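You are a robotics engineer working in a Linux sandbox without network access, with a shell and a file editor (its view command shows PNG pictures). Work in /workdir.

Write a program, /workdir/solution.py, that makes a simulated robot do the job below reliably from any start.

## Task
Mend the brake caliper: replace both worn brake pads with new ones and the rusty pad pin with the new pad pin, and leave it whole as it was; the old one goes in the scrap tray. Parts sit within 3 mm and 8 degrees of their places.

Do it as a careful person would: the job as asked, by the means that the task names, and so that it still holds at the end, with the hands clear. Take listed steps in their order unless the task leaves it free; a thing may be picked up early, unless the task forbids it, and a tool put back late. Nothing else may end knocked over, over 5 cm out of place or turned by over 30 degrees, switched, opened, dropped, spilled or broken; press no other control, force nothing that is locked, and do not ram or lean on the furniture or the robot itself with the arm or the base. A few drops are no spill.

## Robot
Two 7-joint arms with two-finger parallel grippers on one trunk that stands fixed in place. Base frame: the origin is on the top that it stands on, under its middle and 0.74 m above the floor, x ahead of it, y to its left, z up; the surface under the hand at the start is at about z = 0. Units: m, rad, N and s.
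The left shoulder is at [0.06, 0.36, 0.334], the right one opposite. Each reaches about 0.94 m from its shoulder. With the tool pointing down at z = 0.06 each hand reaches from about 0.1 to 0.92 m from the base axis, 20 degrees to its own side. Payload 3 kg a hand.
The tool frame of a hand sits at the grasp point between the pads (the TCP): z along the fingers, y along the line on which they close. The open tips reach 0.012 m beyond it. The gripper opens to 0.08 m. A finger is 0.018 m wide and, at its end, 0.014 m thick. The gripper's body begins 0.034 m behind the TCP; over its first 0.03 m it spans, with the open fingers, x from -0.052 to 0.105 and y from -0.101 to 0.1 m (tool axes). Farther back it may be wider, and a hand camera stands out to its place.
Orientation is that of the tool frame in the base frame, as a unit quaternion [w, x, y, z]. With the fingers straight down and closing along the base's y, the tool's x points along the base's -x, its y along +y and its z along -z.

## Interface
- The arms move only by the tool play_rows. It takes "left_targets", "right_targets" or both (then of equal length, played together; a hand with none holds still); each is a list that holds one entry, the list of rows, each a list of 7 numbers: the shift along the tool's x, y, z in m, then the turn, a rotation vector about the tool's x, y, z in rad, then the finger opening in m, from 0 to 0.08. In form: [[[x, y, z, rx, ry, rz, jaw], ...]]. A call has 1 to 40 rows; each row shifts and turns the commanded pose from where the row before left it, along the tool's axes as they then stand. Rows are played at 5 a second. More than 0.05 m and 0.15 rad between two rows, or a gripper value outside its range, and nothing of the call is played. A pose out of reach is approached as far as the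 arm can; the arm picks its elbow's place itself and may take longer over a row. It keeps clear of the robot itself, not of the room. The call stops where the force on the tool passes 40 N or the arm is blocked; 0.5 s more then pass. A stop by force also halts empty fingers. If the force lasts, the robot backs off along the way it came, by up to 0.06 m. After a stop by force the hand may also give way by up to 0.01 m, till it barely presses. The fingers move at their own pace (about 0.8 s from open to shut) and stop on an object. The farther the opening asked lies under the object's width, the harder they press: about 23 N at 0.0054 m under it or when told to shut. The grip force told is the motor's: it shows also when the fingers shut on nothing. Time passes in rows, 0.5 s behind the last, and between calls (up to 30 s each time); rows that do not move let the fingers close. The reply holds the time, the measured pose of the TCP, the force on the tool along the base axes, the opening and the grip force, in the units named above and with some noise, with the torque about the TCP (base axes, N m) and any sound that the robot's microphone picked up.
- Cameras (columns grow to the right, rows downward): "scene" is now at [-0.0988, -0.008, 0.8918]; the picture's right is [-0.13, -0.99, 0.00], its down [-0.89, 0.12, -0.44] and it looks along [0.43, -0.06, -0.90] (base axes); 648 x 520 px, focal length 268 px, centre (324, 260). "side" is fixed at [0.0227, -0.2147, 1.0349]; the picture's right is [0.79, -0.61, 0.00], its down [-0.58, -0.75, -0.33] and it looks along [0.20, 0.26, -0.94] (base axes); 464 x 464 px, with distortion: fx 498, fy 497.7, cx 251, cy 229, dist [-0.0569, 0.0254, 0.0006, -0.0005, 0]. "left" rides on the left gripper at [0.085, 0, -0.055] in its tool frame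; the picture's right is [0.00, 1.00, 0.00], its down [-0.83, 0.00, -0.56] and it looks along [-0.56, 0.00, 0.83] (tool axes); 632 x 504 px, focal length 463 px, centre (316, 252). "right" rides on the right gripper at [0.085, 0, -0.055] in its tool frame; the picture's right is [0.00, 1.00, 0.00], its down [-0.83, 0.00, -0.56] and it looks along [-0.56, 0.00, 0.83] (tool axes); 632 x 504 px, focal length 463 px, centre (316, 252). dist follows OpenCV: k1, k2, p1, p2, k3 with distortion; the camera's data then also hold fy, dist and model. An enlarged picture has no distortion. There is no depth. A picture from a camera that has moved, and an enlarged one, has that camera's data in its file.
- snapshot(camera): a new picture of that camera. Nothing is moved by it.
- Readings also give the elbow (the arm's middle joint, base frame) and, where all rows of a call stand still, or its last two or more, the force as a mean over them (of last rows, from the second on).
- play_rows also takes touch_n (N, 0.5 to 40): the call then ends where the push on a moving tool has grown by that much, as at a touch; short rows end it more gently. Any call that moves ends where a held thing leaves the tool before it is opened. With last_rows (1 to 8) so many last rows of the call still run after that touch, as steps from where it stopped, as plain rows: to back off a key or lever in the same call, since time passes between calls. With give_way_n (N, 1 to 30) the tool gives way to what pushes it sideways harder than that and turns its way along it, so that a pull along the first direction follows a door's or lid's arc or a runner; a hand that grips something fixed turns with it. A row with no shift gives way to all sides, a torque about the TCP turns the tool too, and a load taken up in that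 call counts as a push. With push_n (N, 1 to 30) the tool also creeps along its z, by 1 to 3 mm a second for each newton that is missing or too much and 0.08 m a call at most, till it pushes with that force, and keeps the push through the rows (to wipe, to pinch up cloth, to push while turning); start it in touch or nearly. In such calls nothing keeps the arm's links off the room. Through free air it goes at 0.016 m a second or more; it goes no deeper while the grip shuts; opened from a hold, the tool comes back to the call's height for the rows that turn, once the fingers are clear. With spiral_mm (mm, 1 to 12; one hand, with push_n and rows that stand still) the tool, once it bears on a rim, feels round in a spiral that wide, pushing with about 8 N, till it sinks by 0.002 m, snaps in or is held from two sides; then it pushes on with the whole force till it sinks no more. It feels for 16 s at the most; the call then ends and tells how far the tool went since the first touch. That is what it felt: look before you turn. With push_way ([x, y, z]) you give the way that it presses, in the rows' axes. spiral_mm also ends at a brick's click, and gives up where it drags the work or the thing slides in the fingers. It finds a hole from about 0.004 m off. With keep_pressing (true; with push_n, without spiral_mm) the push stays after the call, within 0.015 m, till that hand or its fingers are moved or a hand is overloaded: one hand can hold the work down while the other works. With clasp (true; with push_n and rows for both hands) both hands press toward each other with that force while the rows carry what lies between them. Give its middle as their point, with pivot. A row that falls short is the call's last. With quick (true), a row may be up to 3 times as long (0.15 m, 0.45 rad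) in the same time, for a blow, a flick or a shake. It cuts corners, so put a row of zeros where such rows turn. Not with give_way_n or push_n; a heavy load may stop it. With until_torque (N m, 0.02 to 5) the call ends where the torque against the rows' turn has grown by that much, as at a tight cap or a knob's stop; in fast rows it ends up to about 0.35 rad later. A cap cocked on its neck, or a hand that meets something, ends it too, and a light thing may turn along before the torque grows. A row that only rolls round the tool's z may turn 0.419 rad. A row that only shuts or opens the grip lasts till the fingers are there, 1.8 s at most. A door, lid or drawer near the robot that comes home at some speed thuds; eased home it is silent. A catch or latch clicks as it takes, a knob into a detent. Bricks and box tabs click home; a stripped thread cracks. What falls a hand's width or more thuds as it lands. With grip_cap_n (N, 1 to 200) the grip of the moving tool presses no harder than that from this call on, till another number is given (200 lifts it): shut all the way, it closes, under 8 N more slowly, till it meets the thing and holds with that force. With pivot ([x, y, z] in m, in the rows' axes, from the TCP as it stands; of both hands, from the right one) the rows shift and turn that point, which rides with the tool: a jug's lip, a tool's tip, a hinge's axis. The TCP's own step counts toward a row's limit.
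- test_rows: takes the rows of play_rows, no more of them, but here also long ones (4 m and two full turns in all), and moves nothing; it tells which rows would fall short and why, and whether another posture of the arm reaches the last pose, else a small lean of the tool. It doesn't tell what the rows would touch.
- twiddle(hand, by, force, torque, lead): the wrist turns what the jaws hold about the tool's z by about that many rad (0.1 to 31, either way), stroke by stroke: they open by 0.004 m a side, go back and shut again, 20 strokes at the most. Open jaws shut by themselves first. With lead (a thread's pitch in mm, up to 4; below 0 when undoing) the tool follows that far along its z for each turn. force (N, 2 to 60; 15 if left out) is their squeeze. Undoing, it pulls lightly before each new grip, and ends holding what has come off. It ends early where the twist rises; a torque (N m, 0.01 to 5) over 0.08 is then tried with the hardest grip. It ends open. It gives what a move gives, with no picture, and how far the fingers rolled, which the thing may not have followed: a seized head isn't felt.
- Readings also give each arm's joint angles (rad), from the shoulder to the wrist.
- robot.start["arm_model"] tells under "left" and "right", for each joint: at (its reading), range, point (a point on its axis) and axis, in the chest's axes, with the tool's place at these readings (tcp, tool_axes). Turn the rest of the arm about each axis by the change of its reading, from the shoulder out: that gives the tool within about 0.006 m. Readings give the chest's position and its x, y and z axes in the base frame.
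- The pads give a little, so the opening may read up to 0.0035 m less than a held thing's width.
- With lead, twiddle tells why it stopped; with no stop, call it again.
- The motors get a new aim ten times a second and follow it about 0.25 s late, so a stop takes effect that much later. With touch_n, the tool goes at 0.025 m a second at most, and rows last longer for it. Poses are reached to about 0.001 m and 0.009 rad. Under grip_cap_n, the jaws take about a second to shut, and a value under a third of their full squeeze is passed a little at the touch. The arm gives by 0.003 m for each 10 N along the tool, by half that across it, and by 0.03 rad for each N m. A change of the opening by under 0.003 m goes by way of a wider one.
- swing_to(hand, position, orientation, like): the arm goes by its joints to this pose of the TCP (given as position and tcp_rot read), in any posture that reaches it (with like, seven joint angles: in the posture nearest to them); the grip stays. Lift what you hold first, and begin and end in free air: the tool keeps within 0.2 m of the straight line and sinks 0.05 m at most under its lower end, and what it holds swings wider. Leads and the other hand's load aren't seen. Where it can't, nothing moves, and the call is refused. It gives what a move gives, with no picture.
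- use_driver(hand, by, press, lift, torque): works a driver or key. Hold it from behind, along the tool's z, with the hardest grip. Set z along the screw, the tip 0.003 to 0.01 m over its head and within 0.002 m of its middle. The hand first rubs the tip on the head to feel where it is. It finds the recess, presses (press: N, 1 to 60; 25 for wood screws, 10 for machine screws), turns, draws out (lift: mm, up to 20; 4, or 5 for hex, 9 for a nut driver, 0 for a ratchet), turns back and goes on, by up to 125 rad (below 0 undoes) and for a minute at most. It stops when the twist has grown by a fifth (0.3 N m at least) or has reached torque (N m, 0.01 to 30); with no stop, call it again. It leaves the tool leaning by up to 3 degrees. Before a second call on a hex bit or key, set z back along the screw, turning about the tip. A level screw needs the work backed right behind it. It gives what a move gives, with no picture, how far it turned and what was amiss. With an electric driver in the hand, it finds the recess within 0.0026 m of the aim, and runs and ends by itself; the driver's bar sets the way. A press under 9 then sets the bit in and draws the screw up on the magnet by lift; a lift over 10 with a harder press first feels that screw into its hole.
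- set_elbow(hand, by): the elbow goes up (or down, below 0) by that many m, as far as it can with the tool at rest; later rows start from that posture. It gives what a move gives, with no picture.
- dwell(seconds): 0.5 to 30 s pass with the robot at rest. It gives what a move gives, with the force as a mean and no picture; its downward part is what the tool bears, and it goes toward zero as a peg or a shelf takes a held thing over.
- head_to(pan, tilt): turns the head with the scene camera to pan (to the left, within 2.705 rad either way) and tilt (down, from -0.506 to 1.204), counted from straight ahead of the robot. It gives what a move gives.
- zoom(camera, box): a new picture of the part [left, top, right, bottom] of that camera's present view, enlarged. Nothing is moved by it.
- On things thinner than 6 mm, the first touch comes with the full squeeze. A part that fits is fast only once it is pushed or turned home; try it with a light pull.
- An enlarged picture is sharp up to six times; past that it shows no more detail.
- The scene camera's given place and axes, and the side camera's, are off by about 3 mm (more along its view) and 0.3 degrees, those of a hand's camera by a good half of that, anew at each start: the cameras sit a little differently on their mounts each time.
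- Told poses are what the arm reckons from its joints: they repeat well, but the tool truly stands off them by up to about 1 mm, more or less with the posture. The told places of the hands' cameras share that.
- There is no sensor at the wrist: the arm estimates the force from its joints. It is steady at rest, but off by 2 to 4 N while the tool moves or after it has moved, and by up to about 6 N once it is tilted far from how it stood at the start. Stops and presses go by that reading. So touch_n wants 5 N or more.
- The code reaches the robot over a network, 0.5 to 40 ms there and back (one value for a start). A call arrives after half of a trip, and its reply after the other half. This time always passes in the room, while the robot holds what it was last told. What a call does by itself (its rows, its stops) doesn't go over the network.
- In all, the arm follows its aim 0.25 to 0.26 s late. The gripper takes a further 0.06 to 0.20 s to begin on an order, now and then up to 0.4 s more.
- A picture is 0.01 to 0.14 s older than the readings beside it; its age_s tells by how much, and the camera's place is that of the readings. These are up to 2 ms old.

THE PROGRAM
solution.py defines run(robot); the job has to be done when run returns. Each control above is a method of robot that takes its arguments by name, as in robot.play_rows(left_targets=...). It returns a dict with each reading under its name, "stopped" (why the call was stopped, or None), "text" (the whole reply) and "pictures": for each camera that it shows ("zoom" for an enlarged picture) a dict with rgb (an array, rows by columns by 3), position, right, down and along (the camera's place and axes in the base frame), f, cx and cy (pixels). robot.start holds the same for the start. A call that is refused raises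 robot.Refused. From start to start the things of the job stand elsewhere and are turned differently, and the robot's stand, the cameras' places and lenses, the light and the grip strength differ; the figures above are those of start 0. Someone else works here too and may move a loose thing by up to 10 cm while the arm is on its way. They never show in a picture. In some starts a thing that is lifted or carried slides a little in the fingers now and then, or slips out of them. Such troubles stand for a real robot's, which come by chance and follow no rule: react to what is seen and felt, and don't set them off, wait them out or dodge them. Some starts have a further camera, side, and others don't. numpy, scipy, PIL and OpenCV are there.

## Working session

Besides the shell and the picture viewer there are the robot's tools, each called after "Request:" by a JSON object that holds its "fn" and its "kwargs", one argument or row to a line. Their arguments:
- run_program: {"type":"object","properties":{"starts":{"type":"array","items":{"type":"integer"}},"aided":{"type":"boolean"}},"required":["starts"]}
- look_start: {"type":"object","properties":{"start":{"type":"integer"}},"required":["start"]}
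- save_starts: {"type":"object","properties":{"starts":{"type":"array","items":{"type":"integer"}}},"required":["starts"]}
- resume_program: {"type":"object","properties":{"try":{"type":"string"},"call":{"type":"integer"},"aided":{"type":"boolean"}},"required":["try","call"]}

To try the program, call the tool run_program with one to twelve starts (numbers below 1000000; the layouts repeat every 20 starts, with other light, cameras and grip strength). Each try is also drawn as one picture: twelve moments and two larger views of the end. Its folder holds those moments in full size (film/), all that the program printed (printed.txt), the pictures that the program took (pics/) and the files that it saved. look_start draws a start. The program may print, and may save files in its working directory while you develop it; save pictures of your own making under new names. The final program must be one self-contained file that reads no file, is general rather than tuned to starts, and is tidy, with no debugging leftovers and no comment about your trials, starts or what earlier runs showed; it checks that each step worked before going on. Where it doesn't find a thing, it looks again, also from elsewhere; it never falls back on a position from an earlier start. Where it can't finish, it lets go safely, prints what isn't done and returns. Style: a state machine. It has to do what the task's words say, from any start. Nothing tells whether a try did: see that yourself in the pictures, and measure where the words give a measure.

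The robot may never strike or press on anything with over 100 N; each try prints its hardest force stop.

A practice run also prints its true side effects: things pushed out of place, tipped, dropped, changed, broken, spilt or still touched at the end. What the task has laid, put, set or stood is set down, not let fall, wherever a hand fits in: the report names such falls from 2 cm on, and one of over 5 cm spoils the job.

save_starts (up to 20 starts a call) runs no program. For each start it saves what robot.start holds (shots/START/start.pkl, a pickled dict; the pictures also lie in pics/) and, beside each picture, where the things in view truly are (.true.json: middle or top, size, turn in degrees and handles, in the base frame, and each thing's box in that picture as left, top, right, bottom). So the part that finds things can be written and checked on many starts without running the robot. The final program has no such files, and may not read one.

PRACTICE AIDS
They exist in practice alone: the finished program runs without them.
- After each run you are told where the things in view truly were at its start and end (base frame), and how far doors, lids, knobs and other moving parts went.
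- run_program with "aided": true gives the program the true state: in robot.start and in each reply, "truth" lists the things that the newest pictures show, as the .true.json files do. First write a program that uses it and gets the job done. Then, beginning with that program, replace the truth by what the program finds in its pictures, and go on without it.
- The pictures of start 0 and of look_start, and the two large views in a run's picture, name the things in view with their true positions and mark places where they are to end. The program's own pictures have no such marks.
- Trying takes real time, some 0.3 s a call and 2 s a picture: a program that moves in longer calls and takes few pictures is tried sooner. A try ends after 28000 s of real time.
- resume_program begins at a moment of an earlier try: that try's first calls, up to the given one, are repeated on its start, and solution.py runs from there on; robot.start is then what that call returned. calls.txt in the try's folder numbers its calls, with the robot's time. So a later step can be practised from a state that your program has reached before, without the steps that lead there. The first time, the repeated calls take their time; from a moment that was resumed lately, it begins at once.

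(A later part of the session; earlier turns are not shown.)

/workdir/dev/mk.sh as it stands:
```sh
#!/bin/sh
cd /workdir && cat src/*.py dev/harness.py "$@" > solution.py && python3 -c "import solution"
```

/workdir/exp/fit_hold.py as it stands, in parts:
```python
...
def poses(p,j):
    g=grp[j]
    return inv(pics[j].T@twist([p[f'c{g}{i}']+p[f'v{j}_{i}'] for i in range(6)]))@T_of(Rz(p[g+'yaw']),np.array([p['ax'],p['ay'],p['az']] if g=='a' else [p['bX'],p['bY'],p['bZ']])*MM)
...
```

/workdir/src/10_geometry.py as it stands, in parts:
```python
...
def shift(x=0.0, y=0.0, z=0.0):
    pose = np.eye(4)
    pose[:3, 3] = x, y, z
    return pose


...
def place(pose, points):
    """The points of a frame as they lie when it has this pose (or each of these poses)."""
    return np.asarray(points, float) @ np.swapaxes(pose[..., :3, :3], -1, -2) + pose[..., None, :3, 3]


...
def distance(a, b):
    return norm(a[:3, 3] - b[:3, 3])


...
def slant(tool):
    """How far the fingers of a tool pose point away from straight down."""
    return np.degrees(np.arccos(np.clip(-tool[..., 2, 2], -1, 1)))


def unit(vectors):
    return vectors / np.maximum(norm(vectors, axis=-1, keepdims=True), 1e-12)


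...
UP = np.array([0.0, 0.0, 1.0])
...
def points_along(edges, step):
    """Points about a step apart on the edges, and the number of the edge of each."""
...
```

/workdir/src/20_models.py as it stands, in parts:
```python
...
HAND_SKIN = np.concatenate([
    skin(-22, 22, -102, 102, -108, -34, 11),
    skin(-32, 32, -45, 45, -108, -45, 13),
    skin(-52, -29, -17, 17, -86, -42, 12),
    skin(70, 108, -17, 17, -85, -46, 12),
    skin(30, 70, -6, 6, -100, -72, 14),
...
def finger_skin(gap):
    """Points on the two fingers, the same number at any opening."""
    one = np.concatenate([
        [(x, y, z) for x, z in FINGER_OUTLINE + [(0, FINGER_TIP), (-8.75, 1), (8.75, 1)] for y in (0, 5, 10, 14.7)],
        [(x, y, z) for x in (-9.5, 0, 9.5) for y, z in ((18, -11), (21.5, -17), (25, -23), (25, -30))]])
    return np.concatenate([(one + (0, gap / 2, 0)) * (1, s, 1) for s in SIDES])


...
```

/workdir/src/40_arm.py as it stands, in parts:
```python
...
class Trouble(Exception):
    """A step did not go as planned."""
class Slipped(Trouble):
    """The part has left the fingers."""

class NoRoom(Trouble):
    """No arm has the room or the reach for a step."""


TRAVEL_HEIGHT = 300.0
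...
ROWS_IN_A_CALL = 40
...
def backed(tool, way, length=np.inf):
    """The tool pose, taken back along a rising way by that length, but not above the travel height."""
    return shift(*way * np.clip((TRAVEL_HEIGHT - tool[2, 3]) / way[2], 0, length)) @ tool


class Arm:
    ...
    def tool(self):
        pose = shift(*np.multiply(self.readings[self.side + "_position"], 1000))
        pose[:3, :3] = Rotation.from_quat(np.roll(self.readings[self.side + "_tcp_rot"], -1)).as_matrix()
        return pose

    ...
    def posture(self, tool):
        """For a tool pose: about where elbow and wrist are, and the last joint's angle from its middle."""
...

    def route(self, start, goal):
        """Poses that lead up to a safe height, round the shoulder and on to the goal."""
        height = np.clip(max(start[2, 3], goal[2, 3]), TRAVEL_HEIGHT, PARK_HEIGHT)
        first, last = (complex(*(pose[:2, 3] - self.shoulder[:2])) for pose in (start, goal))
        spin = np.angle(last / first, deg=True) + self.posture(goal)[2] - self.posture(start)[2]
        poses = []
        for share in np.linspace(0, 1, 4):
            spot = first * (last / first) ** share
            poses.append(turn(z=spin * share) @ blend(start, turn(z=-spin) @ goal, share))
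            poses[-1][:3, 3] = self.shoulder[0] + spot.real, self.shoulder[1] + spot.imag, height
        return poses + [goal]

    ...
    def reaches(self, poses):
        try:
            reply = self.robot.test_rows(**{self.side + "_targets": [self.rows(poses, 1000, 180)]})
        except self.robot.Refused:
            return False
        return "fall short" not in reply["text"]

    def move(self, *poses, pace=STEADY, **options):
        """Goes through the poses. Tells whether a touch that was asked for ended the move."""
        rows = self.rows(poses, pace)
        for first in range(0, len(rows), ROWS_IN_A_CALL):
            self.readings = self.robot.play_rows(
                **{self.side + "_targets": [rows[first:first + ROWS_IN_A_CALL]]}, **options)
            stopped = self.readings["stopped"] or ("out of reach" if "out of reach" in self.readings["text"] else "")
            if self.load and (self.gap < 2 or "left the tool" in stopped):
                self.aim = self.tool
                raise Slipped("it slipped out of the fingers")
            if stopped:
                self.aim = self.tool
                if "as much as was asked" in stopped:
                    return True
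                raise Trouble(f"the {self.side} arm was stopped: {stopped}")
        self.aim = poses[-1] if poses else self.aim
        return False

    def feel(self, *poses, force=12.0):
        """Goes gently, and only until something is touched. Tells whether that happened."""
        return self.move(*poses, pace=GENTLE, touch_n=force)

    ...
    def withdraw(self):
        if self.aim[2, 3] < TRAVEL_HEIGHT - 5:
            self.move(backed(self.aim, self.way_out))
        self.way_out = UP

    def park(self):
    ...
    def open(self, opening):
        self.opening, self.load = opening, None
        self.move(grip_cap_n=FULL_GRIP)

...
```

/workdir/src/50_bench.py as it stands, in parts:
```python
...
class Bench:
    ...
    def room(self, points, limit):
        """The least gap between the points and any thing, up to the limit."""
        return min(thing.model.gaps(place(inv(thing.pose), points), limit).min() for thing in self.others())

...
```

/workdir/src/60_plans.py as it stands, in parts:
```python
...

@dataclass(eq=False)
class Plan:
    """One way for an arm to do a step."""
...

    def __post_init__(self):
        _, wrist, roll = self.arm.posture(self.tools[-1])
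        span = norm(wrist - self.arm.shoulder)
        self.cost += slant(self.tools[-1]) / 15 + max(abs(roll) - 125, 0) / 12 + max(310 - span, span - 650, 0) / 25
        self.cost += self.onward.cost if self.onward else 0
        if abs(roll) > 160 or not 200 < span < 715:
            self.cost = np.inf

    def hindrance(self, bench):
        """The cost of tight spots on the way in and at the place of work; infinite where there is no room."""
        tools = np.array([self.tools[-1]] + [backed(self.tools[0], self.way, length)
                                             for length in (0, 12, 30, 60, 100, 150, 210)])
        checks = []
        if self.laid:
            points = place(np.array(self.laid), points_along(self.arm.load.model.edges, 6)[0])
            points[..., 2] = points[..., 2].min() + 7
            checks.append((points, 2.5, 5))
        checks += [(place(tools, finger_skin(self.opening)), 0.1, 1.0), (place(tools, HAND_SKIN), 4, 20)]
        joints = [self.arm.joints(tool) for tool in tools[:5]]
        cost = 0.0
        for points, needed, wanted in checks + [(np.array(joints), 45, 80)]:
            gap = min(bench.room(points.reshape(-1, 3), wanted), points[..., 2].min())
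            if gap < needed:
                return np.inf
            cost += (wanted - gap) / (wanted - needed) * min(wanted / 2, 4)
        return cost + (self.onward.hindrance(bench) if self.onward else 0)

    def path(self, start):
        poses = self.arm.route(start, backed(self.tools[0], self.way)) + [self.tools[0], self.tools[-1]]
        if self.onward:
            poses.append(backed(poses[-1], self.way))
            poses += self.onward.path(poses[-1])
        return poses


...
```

```bash
cd /workdir && python3 - <<'E'
s=open('/workdir/src/40_arm.py').read()
s=s.replace('''    def route(self, start, goal):''','''    def bones(self, tool):
        """For a tool pose: points in the middle of the wrist and the forearm."""
        elbow, wrist, _ = self.posture(tool)
        across = 70 * unit(np.cross(tool[:3, 2], wrist - tool[:3, 3]))
        return [wrist + share * (elbow - wrist) + aside * across
                for share, aside in ((0, -1), (0, 0), (0, 1), (0.2, -0.7), (0.2, 0.7), (0.4, 0), (0.6, 0))]

    def route(self, start, goal):''')
open('/workdir/src/40_arm.py','w').write(s)
s=open('/workdir/src/60_plans.py').read()
s=s.replace("joints = [self.arm.joints(tool)","bones = [self.arm.bones(tool)").replace("np.array(joints)","np.array(bones)")
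open('/workdir/src/60_plans.py','w').write(s)
E
dev/mk.sh
```

```text
(no output)
```

Request:
{"fn": "run_program", "kwargs": {
  "starts": [2],
  "aided": true
}}

```text
start 2: the program ran to its end; ended at 160 s after 154 calls; force stops 0; side effects: none; picture: runs/011_start2/film.png
truly, at the start (base frame, m): new brake pad middle [0.261, -0.184, 0.044], turned -110.0 degrees; new brake pad middle [0.278, -0.137, 0.044], turned -110.0 degrees; new pad pin middle [0.21, -0.14, 0.027], turned 15.0 degrees; worn brake pad middle [0.283, 0.003, 0.168], turned -105.0 degrees; worn brake pad middle [0.287, 0.017, 0.168], turned 75.0 degrees; rusty pad pin middle [0.283, 0.004, 0.181], turned -105.0 degrees; scrap tray top [0.242, 0.179, 0.004], turned -96.0 degrees; brake leaflet middle [0.49, -0.024, 0.133], turned -85.0 degrees
truly, at the end (base frame, m): new brake pad middle [0.261, -0.184, 0.044], turned -110.0 degrees; new brake pad middle [0.278, -0.137, 0.044], turned -110.0 degrees; new pad pin middle [0.21, -0.14, 0.027], turned 15.0 degrees; worn brake pad middle [0.205, 0.183, 0.009], turned -19.0 degrees; worn brake pad middle [0.279, 0.175, 0.009], turned 173.0 degrees; rusty pad pin middle [0.245, 0.213, 0.009], turned 22.0 degrees; scrap tray top [0.242, 0.179, 0.004], turned -96.0 degrees; scrap tray middle [0.242, 0.179, 0.015], turned -96.0 degrees; duster middle [0.3, 0.415, 0.004], its own corners [[0.218, 0.488, 0.004], [0.226, 0.336, 0.003], [0.378, 0.347, 0.003], [0.369, 0.498, 0.005]], 100% lying open; brake leaflet middle [0.49, -0.024, 0.133], turned -85.0 degrees; pad holder middle [0.246, -0.151, 0.014], turned -110.0 degrees; red belt pack middle [0.329, 0.591, 0.011], turned -86.0 degrees
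SCRAP, the second worn pad: the left arm was stopped: out of reach
APPROACH, the first new pad: the left arm was stopped: out of reach
APPROACH, the first new pad: the left arm was stopped: out of reach
APPROACH, the first new pad: the left arm was stopped: out of reach
APPROACH, the first new pad: the left arm was stopped: out of reach
APPROACH, the first new pad: the left arm was stopped: out of reach
APPROACH, the first new pad: the left arm was stopped: out of reach
APPROACH, the first new pad: the left arm was stopped: out of reach
APPROACH, the first new pad: the left arm was stopped: out of reach
APPROACH, the first new pad: the left arm was stopped: out of reach
APPROACH, the first new pad: the left arm was stopped: out of reach
The hand could not be parked: the left arm was stopped: out of reach
Not done: the first new pad is not in its seat; the second new pad is not in its seat; the new pin is not in its seat.
```

```bash
cd /workdir && cat runs/011_start2/log.txt
```

```text
[0s call 0] SURVEY the rusty pin
       r 4.9 {'grip_cap_n': 200.0} p [ 597.7 -302.5  452.1] F [-0.6 -0.9 -1.1] gap 60.0 0.1 []
    calibrate right fingers -> False w 0.58 m 0.58 v 1.00 pic [0] d [-0.7 -0.3  1.2 -0.  -0.   0. ] at [ 598.4 -302.9  450.9] cpu 0.1
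       l 6.8 {'grip_cap_n': 200.0} p [440.4 499.2 560.1] F [0.3 1.1 0.6] gap 60.0 0.1 []
    calibrate left fingers -> False w 0.58 m 0.58 v 1.00 pic [1] d [-2.1  0.3  2.7 -0.  -0.   0. ] at [442.5 499.5 557.4] cpu 0.1
    plan right cost 3.3+0.0 at [378.3  -0.3 609.6] head 180 slant 29 roll -99 way [0. 0. 1.] grip None onward False tests 1 cpu 0.0
    hunt_fixture the caliper CALIPER -> True w 0.47 m 0.47 v 1.00 pic [4] d [ 0.   0.   0.6  0.1 -0.   0.1] at [283.8  11.2 183.1] cpu 3.1
    hunt_fixture the holder of the new parts HOLDER -> True w 0.59 m 0.59 v 1.00 pic [6] d [-0.3 -0.  -0.  -0.1  0.2  0.1] at [ 244.5 -150.     0.9] cpu 1.5
    hunt_fixture the scrap tray TRAY -> True w 0.66 m 0.66 v 1.00 pic [8] d [ 0.2 -0.   0.2 -0.  -0.1  0. ] at [239.9 180.5   0. ] cpu 0.9
    hunt_fixture the leaflet LEAFLET -> True w 0.67 m 0.69 v 0.85 pic [10] d [-0.1 -0.   0.6 -0.   0.1  0. ] at [391.7 -31.2   6.4] cpu 0.3
[13s call 21] TAKE_STOCK the rusty pin
    plan right cost 2.0+0.0 at [329.6  10.9 308.8] head 180 slant 30 roll -87 way [0. 0. 1.] grip None onward False tests 1 cpu 0.0
    confirm the caliper CALIPER -> True w 0.49 m 0.49 v 1.00 pic [11] d [-0.7 -0.9 -0.6 -0.  -0.1 -0. ] at [284.5  10.3 182.5] cpu 0.0
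[26s call 27] APPROACH the rusty pin
    plan left cost 0.0+0.0 at [263.5 -68.3 189.8] head 75 slant 0 roll 5 way [0. 0. 1.] grip (12.0, 0, True) onward False tests 1 cpu 0.0
    confirm the caliper CALIPER -> True w 0.55 m 0.57 v 0.83 pic [12] d [-0.6  0.6 -1.1 -0.   0.1 -0.1] at [285.2  10.7 181.4] cpu 0.0
[40s call 34] GRASP the rusty pin
       l 42.9 {'touch_n': 12.0} p [276.6 -20.2 188.1] F [-0.7  1.1  0.5] gap 23.9 0.0 []
       l 44.0 {'grip_cap_n': 200.0} p [276.7 -20.1 188. ] F [0.2 0.3 0.5] gap 10.6 29.4 []
[44s call 37] DRAW_OUT the rusty pin
       l 47.0 {} p [261.6 -75.4 187.8] F [-0.6  1.8  1. ] gap 10.6 28.7 ['heard: pop']
    see_load [  9.    0.   -7.1   0.5   0.4 179.8] PIN -> True w 0.68 m 0.70 v 0.81 pic [13] d [ 0.9 -0.2 -0.4 -0.  -0.3 -0. ] at [264.  -66.6 292.3] cpu 0.1
[50s call 41] SCRAP the rusty pin
    plan left cost 1.4+0.0 at [234.1 143.  319.4] head 90 slant 17 roll 15 way [0. 0. 1.] grip None onward False tests 1 cpu 0.0
    hunt_fixture the scrap tray TRAY -> True w 0.67 m 0.68 v 0.96 pic [15] d [-0.1  0.1  0.5 -0.   0.2 -0. ] at [242.  179.1  -0.1] cpu 0.5
    see_load [  9.   -0.   -7.2   0.5   0.4 179.9] PIN -> True w 0.59 m 0.61 v 0.81 pic [16] d [-0.   0.  -0.1  0.  -0.   0.1] at [234.6 153.5 315.2] cpu 0.1
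    plan left cost 4.4+0.0 at [270.2 210.1  17.6] head 174 slant 0 roll 75 way [0. 0. 1.] grip None onward False tests 1 cpu 0.3
    confirm the scrap tray TRAY -> True w 0.52 m 0.64 v 0.37 pic [17] d [ 0.1 -0.5  0.   0.   0.3  0.2] at [241.5 179.   -0. ] cpu 0.0
       l 64.2 {'touch_n': 12.0} p [270.  210.3  17.3] F [-0.2 -0.4  1.7] gap 10.6 28.8 []
       l 65.6 {'grip_cap_n': 200.0} p [269.9 210.2  17.3] F [0.5 0.4 0.8] gap 19.8 0.1 []
    plan left cost 2.2+0.0 at [275.8 178.1 309. ] head 148 slant 27 roll 50 way [0. 0. 1.] grip None onward False tests 1 cpu 0.0
    hunt_fixture the scrap tray TRAY -> True w 0.59 m 0.59 v 1.00 pic [19] d [ 0.1 -0.1  0.4  0.  -0.1  0. ] at [241.1 178.8   0.3] cpu 0.4
    confirm the rusty pin PIN -> True w 0.68 m 0.68 v 1.00 pic [20] d [-0.4 -0.1 -0.   1.3 -5.4  0.4] at [260.3 211.1  10.2] cpu 0.0
[73s call 65] APPROACH the first worn pad
    plan left cost 0.0+0.0 at [283.2   3.4 196.9] head 75 slant 0 roll -2 way [0. 0. 1.] grip (22.0, np.float64(0.0), True) onward False tests 1 cpu 0.0
    confirm the caliper CALIPER -> True w 0.57 m 0.58 v 0.88 pic [21] d [-0.1 -0.2  0.   0.  -0.2  0. ] at [285.   10.8 181.4] cpu 0.0
    confirm the first worn pad PAD -> True w 0.63 m 0.66 v 0.69 pic [22] d [ 0.   0.1  0.4  0.  -1.2  0.1] at [282.6   1.6 181.9] cpu 0.0
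[79s call 72] GRASP the first worn pad
       l 82.3 {'touch_n': 12.0} p [284.    3.8 197.8] F [-0.5 -0.2  1.4] gap 34.2 0.0 []
       l 83.5 {'grip_cap_n': 200.0} p [283.8   3.8 197.8] F [-1.7  0.3  1.5] gap 21.7 29.3 []
[84s call 75] DRAW_OUT the first worn pad
    see_load [  -2.     0.1  -15.7    0.4    0.4 -179.6] PAD -> True w 0.57 m 0.57 v 1.00 pic [23] d [-0.1  0.6  0.3 -0.1  0.1  0.1] at [282.6   1.4 284.8] cpu 0.1
[88s call 79] SCRAP the first worn pad
    plan left cost 1.4+0.0 at [235.5 141.3 319.4] head 90 slant 17 roll 15 way [0. 0. 1.] grip None onward False tests 1 cpu 0.0
    hunt_fixture the scrap tray TRAY -> True w 0.62 m 0.62 v 1.00 pic [25] d [ 0.1 -0.1  0.6  0.  -0.1  0. ] at [241.5 179.5   0.2] cpu 0.4
    see_load [  -1.9    0.   -15.6    0.7    0.4 -179.7] PAD -> True w 0.55 m 0.55 v 1.00 pic [26] d [-0.1  0.   0.  -0.   0.2 -0.1] at [235.8 144.3 303.9] cpu 0.1
       x left hand would fall short: row 5, 6 (row 5: joint 2, 4 at its end (1 is at the shoulder); short by 0.209 m and 0.0 rad; another posture of the arm reaches the last pose)
       x left hand would fall short: row 5, 6 (row 5: joint 2, 4 at its end (1 is at the shoulder); short by 0.184 m and 0.0 rad; another posture of the arm reaches the last pose)
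       x left hand would fall short: row 5, 6 (row 5: joint 2, 4 at its end (1 is at the shoulder); short by 0.178 m and 0.0 rad; another posture of the arm reaches the last pose)
       x left hand would fall short: row 5, 6 (row 5: joint 2, 4 at its end (1 is at the shoulder); short by 0.222 m and 0.0 rad; another posture of the arm reaches the last pose)
    plan left cost 5.8+0.0 at [226.1 181.1  26.3] head 174 slant 20 roll 62 way [0. 0. 1.] grip None onward False tests 5 cpu 0.6
    confirm the scrap tray TRAY -> True w 0.61 m 0.64 v 0.68 pic [27] d [ 0.3  0.1 -0.1 -0.2  0.1 -0. ] at [241.6 179.2   0.1] cpu 0.0
       l 102.0 {'touch_n': 12.0} p [193.  184.4  63.3] F [-0.4  0.4  3.1] gap 21.7 29.3 []
       l 103.3 {'grip_cap_n': 6.0} p [193.3 184.4  63.1] F [-0.1  0.4  3.7] gap 22.0 7.2 []
       l 107.3 {'grip_cap_n': 200.0} p [226.3 180.7  26.3] F [0.2 1.  0.5] gap 30.0 0.1 []
    plan left cost 2.1+0.0 at [282.1 201.4 307.4] head 178 slant 29 roll 66 way [0. 0. 1.] grip None onward False tests 1 cpu 0.0
    hunt_fixture the scrap tray TRAY -> True w 0.63 m 0.63 v 1.00 pic [29] d [ 0.1 -0.1  0.4  0.  -0.1 -0. ] at [241.3 179.5  -0.1] cpu 0.4
    confirm the first worn pad PAD -> True w 0.46 m 0.46 v 1.00 pic [30] d [ 8.1  0.4 -0.8 -0.1 11.2 -2. ] at [218.8 182.3   8.2] cpu 0.0
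[114s call 109] APPROACH the second worn pad
    plan left cost 0.0+0.0 at [287.   18.  196.9] head 75 slant 0 roll -4 way [0. 0. 1.] grip (22.0, np.float64(0.0), True) onward False tests 1 cpu 0.0
    confirm the caliper CALIPER -> True w 0.59 m 0.59 v 0.98 pic [31] d [ 0.2 -0.1  0.6 -0.1 -0.1  0. ] at [284.8  10.6 182. ] cpu 0.0
    confirm the second worn pad PAD -> True w 0.61 m 0.67 v 0.56 pic [32] d [ 0.1 -0.   0.5 -0.   0.8 -0. ] at [287.3  19.9 182.5] cpu 0.0
[120s call 116] GRASP the second worn pad
       l 123.9 {'touch_n': 12.0} p [286.7  18.3 198.4] F [-0.1 -0.3  1.9] gap 33.8 0.1 []
       l 124.8 {'grip_cap_n': 200.0} p [286.6  18.3 198.3] F [-0.3 -0.4  2.2] gap 21.7 29.4 []
[125s call 119] DRAW_OUT the second worn pad
    see_load [  1.8  -0.  -16.4  -0.   -0.6   0.2] PAD -> True w 0.66 m 0.66 v 1.00 pic [33] d [-0.2  0.3 -0.6 -0.  -0.3  0.1] at [287.1  20.9 283.3] cpu 0.1
[129s call 123] SCRAP the second worn pad
    plan left cost 1.4+0.0 at [235.8 141.9 319.4] head 90 slant 17 roll 15 way [0. 0. 1.] grip None onward False tests 1 cpu 0.0
    hunt_fixture the scrap tray TRAY -> True w 0.59 m 0.59 v 1.00 pic [35] d [ 0.1 -0.   0.6  0.  -0.1  0.1] at [242.2 178.8  -0.1] cpu 0.4
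    see_load [  1.9  -0.  -16.4  -0.1  -0.7   0. ] PAD -> True w 0.64 m 0.64 v 1.00 pic [36] d [ 0.  -0.   0.  -0.1 -0.1 -0.2] at [235.7 147.9 304.1] cpu 0.1
       x left hand would fall short: row 5, 6 (row 5: joint 2, 4 at its end (1 is at the shoulder); short by 0.18 m and 0.0 rad; another posture of the arm reaches the last pose)
    plan left cost 6.1+0.2 at [256.2 177.3  29.9] head -6 slant 12 roll -23 way [0. 0. 1.] grip None onward False tests 2 cpu 0.7
    confirm the scrap tray TRAY -> True w 0.63 m 0.66 v 0.71 pic [37] d [ 0.3 -0.8  0.4 -0.1  0.   0.1] at [241.4 178.6   0.3] cpu 0.0
       l 144.0 {'touch_n': 12.0} p [296.  172.4  65.6] F [-1.1  0.8  4. ] gap 21.7 29.0 ["stopped in row 7 (left hand): the force on the tool changed by as much as was asked; the commanded pose now lies on the row's line, as far along as th"]
       l 145.2 {'grip_cap_n': 6.0} p [296.  172.4  65.6] F [-0.8  0.8  2.8] gap 22.0 6.4 []
       l 149.5 {'grip_cap_n': 200.0} p [256.  178.1  30. ] F [-0.6  0.6  3.2] gap 30.0 0.0 []
       l 150.9 {} p [255.7 177.1  89.2] F [-0.1  0.8  1.2] gap 30.0 0.2 ['left hand out of reach, approached as far as the arm can: row 4 (row 4: joint 4 at its end (1 is at the shoulder); short by 0.017 m and 0.0 rad)']
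!! SCRAP, the second worn pad: the left arm was stopped: out of reach
[151s call 143] APPROACH the first new pad
       l 151.7 {} p [256.8 176.6  90.3] F [-0.4  0.4  1.5] gap 30.0 0.0 ['left hand out of reach, approached as far as the arm can: row 1 (row 1: joint 4 at its end (1 is at the shoulder); short by 0.019 m and 0.0 rad)']
!! APPROACH, the first new pad: the left arm was stopped: out of reach
[152s call 144] APPROACH the first new pad
       l 152.6 {} p [257.2 176.2  91.1] F [-0.6  0.5  1.5] gap 30.0 0.1 ['left hand out of reach, approached as far as the arm can: row 1 (row 1: joint 4 at its end (1 is at the shoulder); short by 0.018 m and 0.0 rad)']
!! APPROACH, the first new pad: the left arm was stopped: out of reach
[153s call 145] APPROACH the first new pad
       l 153.4 {} p [257.1 176.3  91.1] F [-0.3  0.8  1.1] gap 30.0 0.0 ['left hand out of reach, approached as far as the arm can: row 1 (row 1: joint 4 at its end (1 is at the shoulder); short by 0.018 m and 0.0 rad)']
!! APPROACH, the first new pad: the left arm was stopped: out of reach
[153s call 146] APPROACH the first new pad
       l 154.2 {} p [258.4 175.7  92.1] F [-0.2  1.1  0.7] gap 30.0 0.1 ['left hand out of reach, approached as far as the arm can: row 1 (row 1: joint 4 at its end (1 is at the shoulder); short by 0.018 m and 0.0 rad)']
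!! APPROACH, the first new pad: the left arm was stopped: out of reach
[154s call 147] APPROACH the first new pad
       l 155.0 {} p [258.9 174.4  93.2] F [-0.2  1.7  1.5] gap 30.0 0.0 ['left hand out of reach, approached as far as the arm can: row 1 (row 1: joint 4 at its end (1 is at the shoulder); short by 0.018 m and 0.0 rad)']
!! APPROACH, the first new pad: the left arm was stopped: out of reach
[155s call 148] APPROACH the first new pad
       l 155.8 {} p [258.8 174.5  93.3] F [-0.6  1.1  0.9] gap 30.0 0.1 ['left hand out of reach, approached as far as the arm can: row 1 (row 1: joint 4 at its end (1 is at the shoulder); short by 0.018 m and 0.0 rad)']
!! APPROACH, the first new pad: the left arm was stopped: out of reach
[156s call 149] APPROACH the first new pad
       l 156.7 {} p [259.5 174.3  93.9] F [-1.6  1.2  0.7] gap 30.0 0.0 ['left hand out of reach, approached as far as the arm can: row 1 (row 1: joint 4 at its end (1 is at the shoulder); short by 0.018 m and 0.0 rad)']
!! APPROACH, the first new pad: the left arm was stopped: out of reach
[157s call 150] APPROACH the first new pad
       l 157.5 {} p [259.5 174.4  94.1] F [-1.3  1.4  0.4] gap 30.0 0.1 ['left hand out of reach, approached as far as the arm can: row 1 (row 1: joint 4 at its end (1 is at the shoulder); short by 0.018 m and 0.0 rad)']
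!! APPROACH, the first new pad: the left arm was stopped: out of reach
[158s call 151] APPROACH the first new pad
       l 158.3 {} p [260.1 172.8  95. ] F [-0.9  0.8  0.9] gap 30.0 0.1 ['left hand out of reach, approached as far as the arm can: row 1 (row 1: joint 4 at its end (1 is at the shoulder); short by 0.018 m and 0.0 rad)']
!! APPROACH, the first new pad: the left arm was stopped: out of reach
[158s call 152] APPROACH the first new pad
       l 159.1 {} p [260.3 173.1  95.8] F [-0.7  0.7  1.1] gap 30.0 0.1 ['left hand out of reach, approached as far as the arm can: row 1 (row 1: joint 4 at its end (1 is at the shoulder); short by 0.018 m and 0.0 rad)']
!! APPROACH, the first new pad: the left arm was stopped: out of reach
[159s call 153] GIVE_UP the first new pad
[159s call 153] LEAVE the first new pad
       l 159.9 {} p [261.1 172.8  96. ] F [-0.4  0.5  1.2] gap 30.0 0.1 ['left hand out of reach, approached as far as the arm can: row 1 (row 1: joint 4 at its end (1 is at the shoulder); short by 0.018 m and 0.0 rad)']
!! The hand could not be parked: the left arm was stopped: out of reach
!! Not done: the first new pad is not in its seat; the second new pad is not in its seat; the new pin is not in its seat.
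```

```bash
cd /workdir && python3 - <<'E'
s=open('/workdir/src/40_arm.py').read()
s=s.replace('''class NoRoom(Trouble):''','''class OutOfReach(Trouble):
    """A move ended at the limit of the arm."""


class NoRoom(Trouble):''')
s=s.replace('''        try:
            reply = self.robot.test_rows(**{self.side + "_targets": [self.rows(poses, 1000, 180)]})
''','''        for coarseness in (1, 1.5, 2, 3, 8):
            rows = self.rows(poses, 50 * coarseness, 20 * coarseness)
            if len(rows) <= ROWS_IN_A_CALL:
                break
        try:
            reply = self.robot.test_rows(**{self.side + "_targets": [rows]})
''')
s=s.replace('''            stopped = self.readings["stopped"] or ("out of reach" if "out of reach" in self.readings["text"] else "")
            if self.load and (self.gap < 2 or "left the tool" in stopped):
                self.aim = self.tool
                raise Slipped("it slipped out of the fingers")
            if stopped:
                self.aim = self.tool
                if "as much as was asked" in stopped:
                    return True
                raise Trouble(f"the {self.side} arm was stopped: {stopped}")
        self.aim = poses[-1] if poses else self.aim
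        return False
''','''            stopped, self.aim = self.readings["stopped"] or "", self.tool
            if self.load and (self.gap < 1 or "left the tool" in stopped):
                raise Slipped("it slipped out of the fingers")
            if "as much as was asked" in stopped:
                return True
            if stopped:
                raise Trouble(f"the {self.side} arm was stopped: {stopped}")
            if "out of reach" in self.readings["text"]:
                raise OutOfReach(f"the {self.side} arm came to its limit")
        self.aim = goal
        return False
''')
s=s.replace('''        rows = self.rows(poses, pace)
''','''        rows, goal = self.rows(poses, pace), (self.aim, *poses)[-1]
''')
s=s.replace('''        if self.aim[2, 3] < TRAVEL_HEIGHT - 5:
            self.move(backed(self.aim, self.way_out))
        self.way_out = UP
''','''        """Rises to the travel height; where the arm comes to a limit, by small steps aside."""
        for _ in range(6):
            try:
                if self.aim[2, 3] < TRAVEL_HEIGHT - 5:
                    self.move(backed(self.aim, self.way_out))
                self.way_out = UP
                return
            except OutOfReach:
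                span = self.posture(self.aim)[1] - self.shoulder
                self.feel(shift(*unit(span * (1, 1, 0)) * np.copysign(15, 450 - norm(span))) @ self.aim)
        raise Trouble(f"the {self.side} hand cannot rise")
''')
open('/workdir/src/40_arm.py','w').write(s)
s=open('/workdir/src/60_plans.py').read()
a=s.index("    def __post_init__"); b=s.index("    def path(")
s=s[:a]+'''    def __post_init__(self):
        roll = abs(self.arm.posture(self.tools[-1])[2])
        self.cost += slant(self.tools[-1]) / 15 + 3 * shortfall(180 - roll, 20, 55)
        self.cost += self.onward.cost if self.onward else 0

    def hindrance(self, bench):
        """The cost of tight spots on the way in and at the place of work; infinite where there is no room."""
        tools = np.array([self.tools[-1]] + [backed(self.tools[0], self.way, length)
                                             for length in (0, 12, 30, 60, 100, 150, 210)])
        if distance(self.tools[0], self.tools[-1]) > 5:
            tools = np.array([*tools, *(backed(self.tools[-1], self.way, length) for length in (50, 100, 160))])
        bones = np.array([self.arm.bones(tool) for tool in tools])
        spans = norm(bones[:, 0] - self.arm.shoulder, axis=1)
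        cost = 5 * shortfall(spans.min(), 230, 300) + 3 * shortfall(720 - spans.max(), 5, 70)
        checks = [(place(tools, finger_skin(self.opening)), 0.1, 1.0, 0.5),
                  (place(tools, HAND_SKIN), 4, 20, 4), (bones, 45, 80, 4)]
        if self.laid:
            footprint = place(np.array(self.laid), points_along(self.arm.load.model.edges, 6)[0])
            footprint[..., 2] = footprint[..., 2].min() + 7
            checks.insert(0, (footprint, 2.5, 5, 2.5))
        for points, needed, wanted, weight in checks:
            if cost < np.inf:
                gap = min(bench.room(points.reshape(-1, 3), wanted), points[..., 2].min())
                cost += weight * shortfall(gap, needed, wanted)
        return cost + (self.onward.hindrance(bench) if self.onward and cost < np.inf else 0)

'''+s[b:]
s=s.replace('''@dataclass(eq=False)
class Plan:''','''def shortfall(margin, needed, wanted):
    """From 0 where a margin is as wanted to 1 where it is just as needed; below that infinite."""
    return max(wanted - margin, 0) / (wanted - needed) if margin >= needed else np.inf


@dataclass(eq=False)
class Plan:''')
open('/workdir/src/60_plans.py','w').write(s)
s=open('/workdir/src/40_arm.py').read()
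s=s.replace("((0, -1), (0, 0), (0, 1), (0.2","((0, 0), (0, -1), (0, 1), (0.2")
open('/workdir/src/40_arm.py','w').write(s)
E
dev/mk.sh
```

```text
(no output)
```

Request:
{"fn": "run_program", "kwargs": {
  "starts": [2],
  "aided": true
}}

```text
start 2: the program ran to its end; ended at 124 s after 148 calls; force stops 0; side effects: none; picture: runs/012_start2/film.png
truly, at the start (base frame, m): new brake pad middle [0.261, -0.184, 0.044], turned -110.0 degrees; new brake pad middle [0.278, -0.137, 0.044], turned -110.0 degrees; new pad pin middle [0.21, -0.14, 0.027], turned 15.0 degrees; worn brake pad middle [0.283, 0.003, 0.168], turned -105.0 degrees; worn brake pad middle [0.287, 0.017, 0.168], turned 75.0 degrees; rusty pad pin middle [0.283, 0.004, 0.181], turned -105.0 degrees; scrap tray top [0.242, 0.179, 0.004], turned -96.0 degrees; brake leaflet middle [0.49, -0.024, 0.133], turned -85.0 degrees
truly, at the end (base frame, m): new brake pad middle [0.261, -0.184, 0.044], turned -110.0 degrees; new brake pad middle [0.278, -0.137, 0.044], turned -110.0 degrees; new pad pin middle [0.21, -0.14, 0.027], turned 15.0 degrees; worn brake pad middle [0.283, 0.003, 0.168], turned -105.0 degrees; worn brake pad middle [0.287, 0.017, 0.168], turned 75.0 degrees; rusty pad pin middle [0.27, -0.299, 0.005], turned -87.0 degrees; scrap tray top [0.242, 0.179, 0.004], turned -96.0 degrees
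SCRAP, the rusty pin: no hand has room for it
SCRAP, the rusty pin: no hand has room for it
SCRAP, the rusty pin: no hand has room for it
SCRAP, the rusty pin: no hand has room for it
SCRAP, the rusty pin: no hand has room for it
SCRAP, the rusty pin: no hand has room for it
SCRAP, the rusty pin: no hand has room for it
SCRAP, the rusty pin: no hand has room for it
SCRAP, the rusty pin: no hand has room for it
SCRAP, the rusty pin: no hand has room for it
The hand could not be parked: the left arm came to its limit
Not done: the rusty pin is not in the scrap tray; the first worn pad is not in the scrap tray; the second worn pad is not in the scrap tray; the first new pad is not in its seat; the second new pad is not in its seat; the new pin is not in its seat.
```

```bash
cd /workdir && sed -n '/APPROACH the first new pad/,$p' runs/012_start2/log.txt | cut -c1-210 | head -90
```

```text
(no output)
```

```bash
cd /workdir && wc -l src/*.py dev/*.py && cat runs/012_start2/log.txt | head -80
```

```text
  215 src/10_geometry.py
  156 src/20_models.py
  169 src/30_vision.py
  201 src/40_arm.py
  122 src/50_bench.py
  156 src/60_plans.py
  372 src/70_job.py
   34 dev/common.py
   82 dev/harness.py
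   15 dev/t1.py
    8 dev/t2.py
   14 dev/t3.py
   17 dev/t4.py
 1561 total
[0s call 0] SURVEY the rusty pin
       r 5.7 {'grip_cap_n': 200.0} p [ 597.7 -302.8  452.1] F [-0.2 -1.  -1. ] gap 60.0 0.1 []
    calibrate right fingers -> False w 0.58 m 0.58 v 1.00 pic [0] d [-0.7 -0.3  1.2 -0.  -0.   0. ] at [ 598.4 -303.1  450.9] cpu 0.1
       l 8.4 {'grip_cap_n': 200.0} p [440.1 499.6 560.2] F [0.3 0.7 0.6] gap 60.0 0.1 []
    calibrate left fingers -> False w 0.58 m 0.58 v 1.00 pic [1] d [-2.1  0.3  2.7 -0.  -0.   0. ] at [442.2 499.9 557.5] cpu 0.1
    plan right cost 2.2+1.2 at [378.3  -0.3 609.6] head 180 slant 29 roll -99 way [0. 0. 1.] grip None onward False tests 1 cpu 0.0
    hunt_fixture the caliper CALIPER -> True w 0.46 m 0.46 v 1.00 pic [4] d [ 0.   0.   0.5  0.  -0.1  0.1] at [284.1  12.  183. ] cpu 3.1
    hunt_fixture the holder of the new parts HOLDER -> True w 0.58 m 0.58 v 1.00 pic [6] d [-0.4 -0.  -0.  -0.1  0.2  0. ] at [ 244.6 -148.9    0.5] cpu 1.6
    hunt_fixture the scrap tray TRAY -> True w 0.67 m 0.67 v 1.00 pic [8] d [ 0.1 -0.2 -0.   0.1 -0.  -0.1] at [240.3 181.7   0. ] cpu 0.9
    hunt_fixture the leaflet LEAFLET -> True w 0.67 m 0.69 v 0.85 pic [10] d [-0.1 -0.   0.6 -0.   0.1  0. ] at [391.9 -30.2   6.3] cpu 0.3
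[15s call 21] TAKE_STOCK the rusty pin
    plan right cost 2.0+0.0 at [329.8  11.7 308.7] head 180 slant 30 roll -87 way [0. 0. 1.] grip None onward False tests 1 cpu 0.0
    confirm the caliper CALIPER -> True w 0.49 m 0.49 v 1.00 pic [11] d [-1.4 -0.8 -0.5  0.1 -0.1  0. ] at [284.4  10.4 182.5] cpu 0.0
[27s call 27] APPROACH the rusty pin
    plan left cost 0.0+0.0 at [263.4 -68.1 189.7] head 75 slant 0 roll 5 way [0. 0. 1.] grip (12.0, 0, True) onward False tests 1 cpu 0.0
    confirm the caliper CALIPER -> True w 0.55 m 0.57 v 0.81 pic [12] d [-0.4  0.4 -1.2 -0.   0.  -0.1] at [284.9  10.7 181.2] cpu 0.0
[42s call 34] GRASP the rusty pin
       l 45.0 {'touch_n': 12.0} p [276.5 -21.2 189. ] F [ 0.  -0.2  1.7] gap 23.9 0.2 []
       l 45.9 {'grip_cap_n': 200.0} p [276.3 -21.  188.8] F [-0.7  0.6  1.3] gap 10.6 29.0 []
[46s call 37] DRAW_OUT the rusty pin
       l 48.8 {} p [260.9 -76.1 188.2] F [ 0.3  1.4 -0.3] gap 10.6 29.2 ['heard: pop']
    see_load [  10.1    0.    -7.5   -0.2    0.  -179.9] PIN -> True w 0.68 m 0.69 v 0.83 pic [13] d [ 0.7 -0.1  0.2  0.  -0.   0.1] at [264.1 -66.  292.4] cpu 0.1
[51s call 41] SCRAP the rusty pin
    plan left cost 1.4+0.0 at [234.6 144.2 319.4] head 90 slant 17 roll 14 way [0. 0. 1.] grip None onward False tests 1 cpu 0.0
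    hunt_fixture the scrap tray TRAY -> True w 0.66 m 0.66 v 0.96 pic [15] d [-0.1  0.1  0.5  0.   0.2 -0. ] at [242.1 179.4  -0. ] cpu 0.4
    see_load [  10.2   -0.    -7.6   -0.2    0.  -179.9] PIN -> True w 0.63 m 0.64 v 0.83 pic [16] d [-0.  0. -0.  0. -0.  0.] at [235.7 156.  314.4] cpu 0.1
    no plan; tests 0 cpu 1.1
!! SCRAP, the rusty pin: no hand has room for it
[55s call 48] DRAW_OUT the rusty pin
    see_load [  10.1   -0.    -7.6   -0.3    0.  -179.9] PIN -> True w 0.63 m 0.65 v 0.83 pic [17] d [ 0.   0.  -0.   0.  -0.1  0. ] at [235.7 156.  314.4] cpu 0.1
[58s call 51] SCRAP the rusty pin
    plan left cost 1.1+0.0 at [236.6 141.8 319.4] head 90 slant 17 roll 14 way [0. 0. 1.] grip None onward False tests 1 cpu 0.0
    hunt_fixture the scrap tray TRAY -> True w 0.66 m 0.67 v 0.96 pic [19] d [ 0.1 -0.1  0.6  0.  -0.2  0. ] at [241.8 179.6   0.1] cpu 0.4
    see_load [  10.1   -0.    -7.6   -0.2    0.  -179.9] PIN -> True w 0.62 m 0.63 v 0.83 pic [20] d [-0. -0. -0. -0.  0. -0.] at [236.4 154.  315.6] cpu 0.1
    no plan; tests 0 cpu 1.2
!! SCRAP, the rusty pin: no hand has room for it
[60s call 58] DRAW_OUT the rusty pin
    see_load [  10.1   -0.    -7.6   -0.2    0.  -179.9] PIN -> True w 0.61 m 0.62 v 0.83 pic [21] d [-0. -0.  0.  0.  0. -0.] at [236.5 154.  315.6] cpu 0.1
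[64s call 61] SCRAP the rusty pin
    plan left cost 1.1+0.0 at [236.3 142.  319.4] head 90 slant 17 roll 14 way [0. 0. 1.] grip None onward False tests 1 cpu 0.0
    hunt_fixture the scrap tray TRAY -> True w 0.66 m 0.67 v 0.96 pic [23] d [-0.1  0.1  0.6 -0.   0.2  0. ] at [241.8 179.6   0.1] cpu 0.5
    see_load [  10.2   -0.    -7.6   -0.2    0.  -179.9] PIN -> True w 0.62 m 0.64 v 0.83 pic [24] d [-0.  0.  0.  0.  0. -0.] at [236.4 154.  315.6] cpu 0.1
    no plan; tests 0 cpu 1.2
!! SCRAP, the rusty pin: no hand has room for it
[66s call 68] DRAW_OUT the rusty pin
    see_load [  10.1   -0.    -7.6   -0.2    0.  -180. ] PIN -> True w 0.62 m 0.64 v 0.83 pic [25] d [ 0. -0. -0.  0. -0. -0.] at [236.4 154.  315.6] cpu 0.1
[69s call 71] SCRAP the rusty pin
    plan left cost 1.1+0.0 at [236.3 142.  319.4] head 90 slant 17 roll 14 way [0. 0. 1.] grip None onward False tests 1 cpu 0.0
    hunt_fixture the scrap tray TRAY -> True w 0.67 m 0.67 v 0.96 pic [27] d [ 0.1 -0.1  0.6  0.  -0.2  0. ] at [241.8 179.1  -0. ] cpu 0.4
    see_load [  10.2   -0.    -7.5   -0.     0.  -179.9] PIN -> True w 0.63 m 0.64 v 0.83 pic [28] d [-0.1  0.   0.1  0.   0.1  0. ] at [236.4 153.8 314.6] cpu 0.1
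    no plan; tests 0 cpu 1.1
!! SCRAP, the rusty pin: no hand has room for it
[71s call 78] DRAW_OUT the rusty pin
    see_load [  10.2   -0.    -7.5   -0.1   -0.  -180. ] PIN -> True w 0.62 m 0.63 v 0.83 pic [29] d [ 0.  -0.  -0.   0.  -0.1 -0. ] at [236.4 153.8 314.6] cpu 0.1
[75s call 81] SCRAP the rusty pin
    plan left cost 1.1+0.0 at [236.3 141.5 319.4] head 90 slant 17 roll 15 way [0. 0. 1.] grip None onward False tests 1 cpu 0.0
    hunt_fixture the scrap tray TRAY -> True w 0.66 m 0.67 v 0.96 pic [31] d [ 0.1 -0.1  0.5 -0.  -0.1  0. ] at [241.9 178.6  -0.1] cpu 0.4
    see_load [  10.2   -0.    -7.6   -0.2   -0.  -180. ] PIN -> True w 0.62 m 0.64 v 0.83 pic [32] d [ 0. -0. -0.  0. -0. -0.] at [236.5 153.8 315.4] cpu 0.1
    no plan; tests 0 cpu 1.1
!! SCRAP, the rusty pin: no hand has room for it
[77s call 88] DRAW_OUT the rusty pin
    see_load [  10.2   -0.    -7.5   -0.1   -0.  -180. ] PIN -> True w 0.62 m 0.64 v 0.83 pic [33] d [-0.  0.  0.  0.  0.  0.] at [236.4 153.8 315.4] cpu 0.1
[80s call 91] SCRAP the rusty pin
    plan left cost 1.1+0.0 at [236.4 141.1 319.4] head 90 slant 17 roll 15 way [0. 0. 1.] grip None onward False tests 1 cpu 0.0
    hunt_fixture the scrap tray TRAY -> True w 0.66 m 0.67 v 0.96 pic [35] d [ 0.1 -0.1  0.4  0.  -0.1  0. ] at [242.  178.6  -0.1] cpu 0.4
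    see_load [  10.2   -0.    -7.6   -0.2   -0.1 -180. ] PIN -> True w 0.63 m 0.65 v 0.83 pic [36] d [ 0.   0.  -0.   0.  -0.1  0. ] at [236.2 152.9 315.3] cpu 0.1
    no plan; tests 0 cpu 1.2
!! SCRAP, the rusty pin: no hand has room for it
[82s call 98] DRAW_OUT the rusty pin
    see_load [  10.1   -0.    -7.6   -0.2   -0.1 -180. ] PIN -> True w 0.63 m 0.65 v 0.83 pic [37] d [ 0.  0. -0.  0. -0. -0.] at [236.2 152.9 315.3] cpu 0.1
[86s call 101] SCRAP the rusty pin
    plan left cost 1.1+0.0 at [236.4 141.1 319.4] head 90 slant 17 roll 15 way [0. 0. 1.] grip None onward False tests 1 cpu 0.0
    hunt_fixture the scrap tray TRAY -> True w 0.67 m 0.67 v 0.96 pic [39] d [ 0.1 -0.1  0.5  0.  -0.1  0. ] at [241.8 178.6  -0.1] cpu 0.5
    see_load [  10.2   -0.    -7.5   -0.1   -0.1 -180. ] PIN -> True w 0.62 m 0.64 v 0.83 pic [40] d [-0.  -0.   0.   0.   0.1 -0. ] at [237.  152.5 315.2] cpu 0.1
    no plan; tests 0 cpu 1.2
!! SCRAP, the rusty pin: no hand has room for it
[88s call 108] DRAW_OUT the rusty pin
    see_load [  10.2   -0.    -7.5   -0.1   -0.1 -180. ] PIN -> True w 0.63 m 0.65 v 0.83 pic [41] d [-0.  0.  0.  0.  0.  0.] at [237.  152.5 315.2] cpu 0.1
[91s call 111] SCRAP the rusty pin
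    plan left cost 1.1+0.0 at [236.3 141.  319.4] head 90 slant 17 roll 15 way [0. 0. 1.] grip None onward False tests 1 cpu 0.0
```

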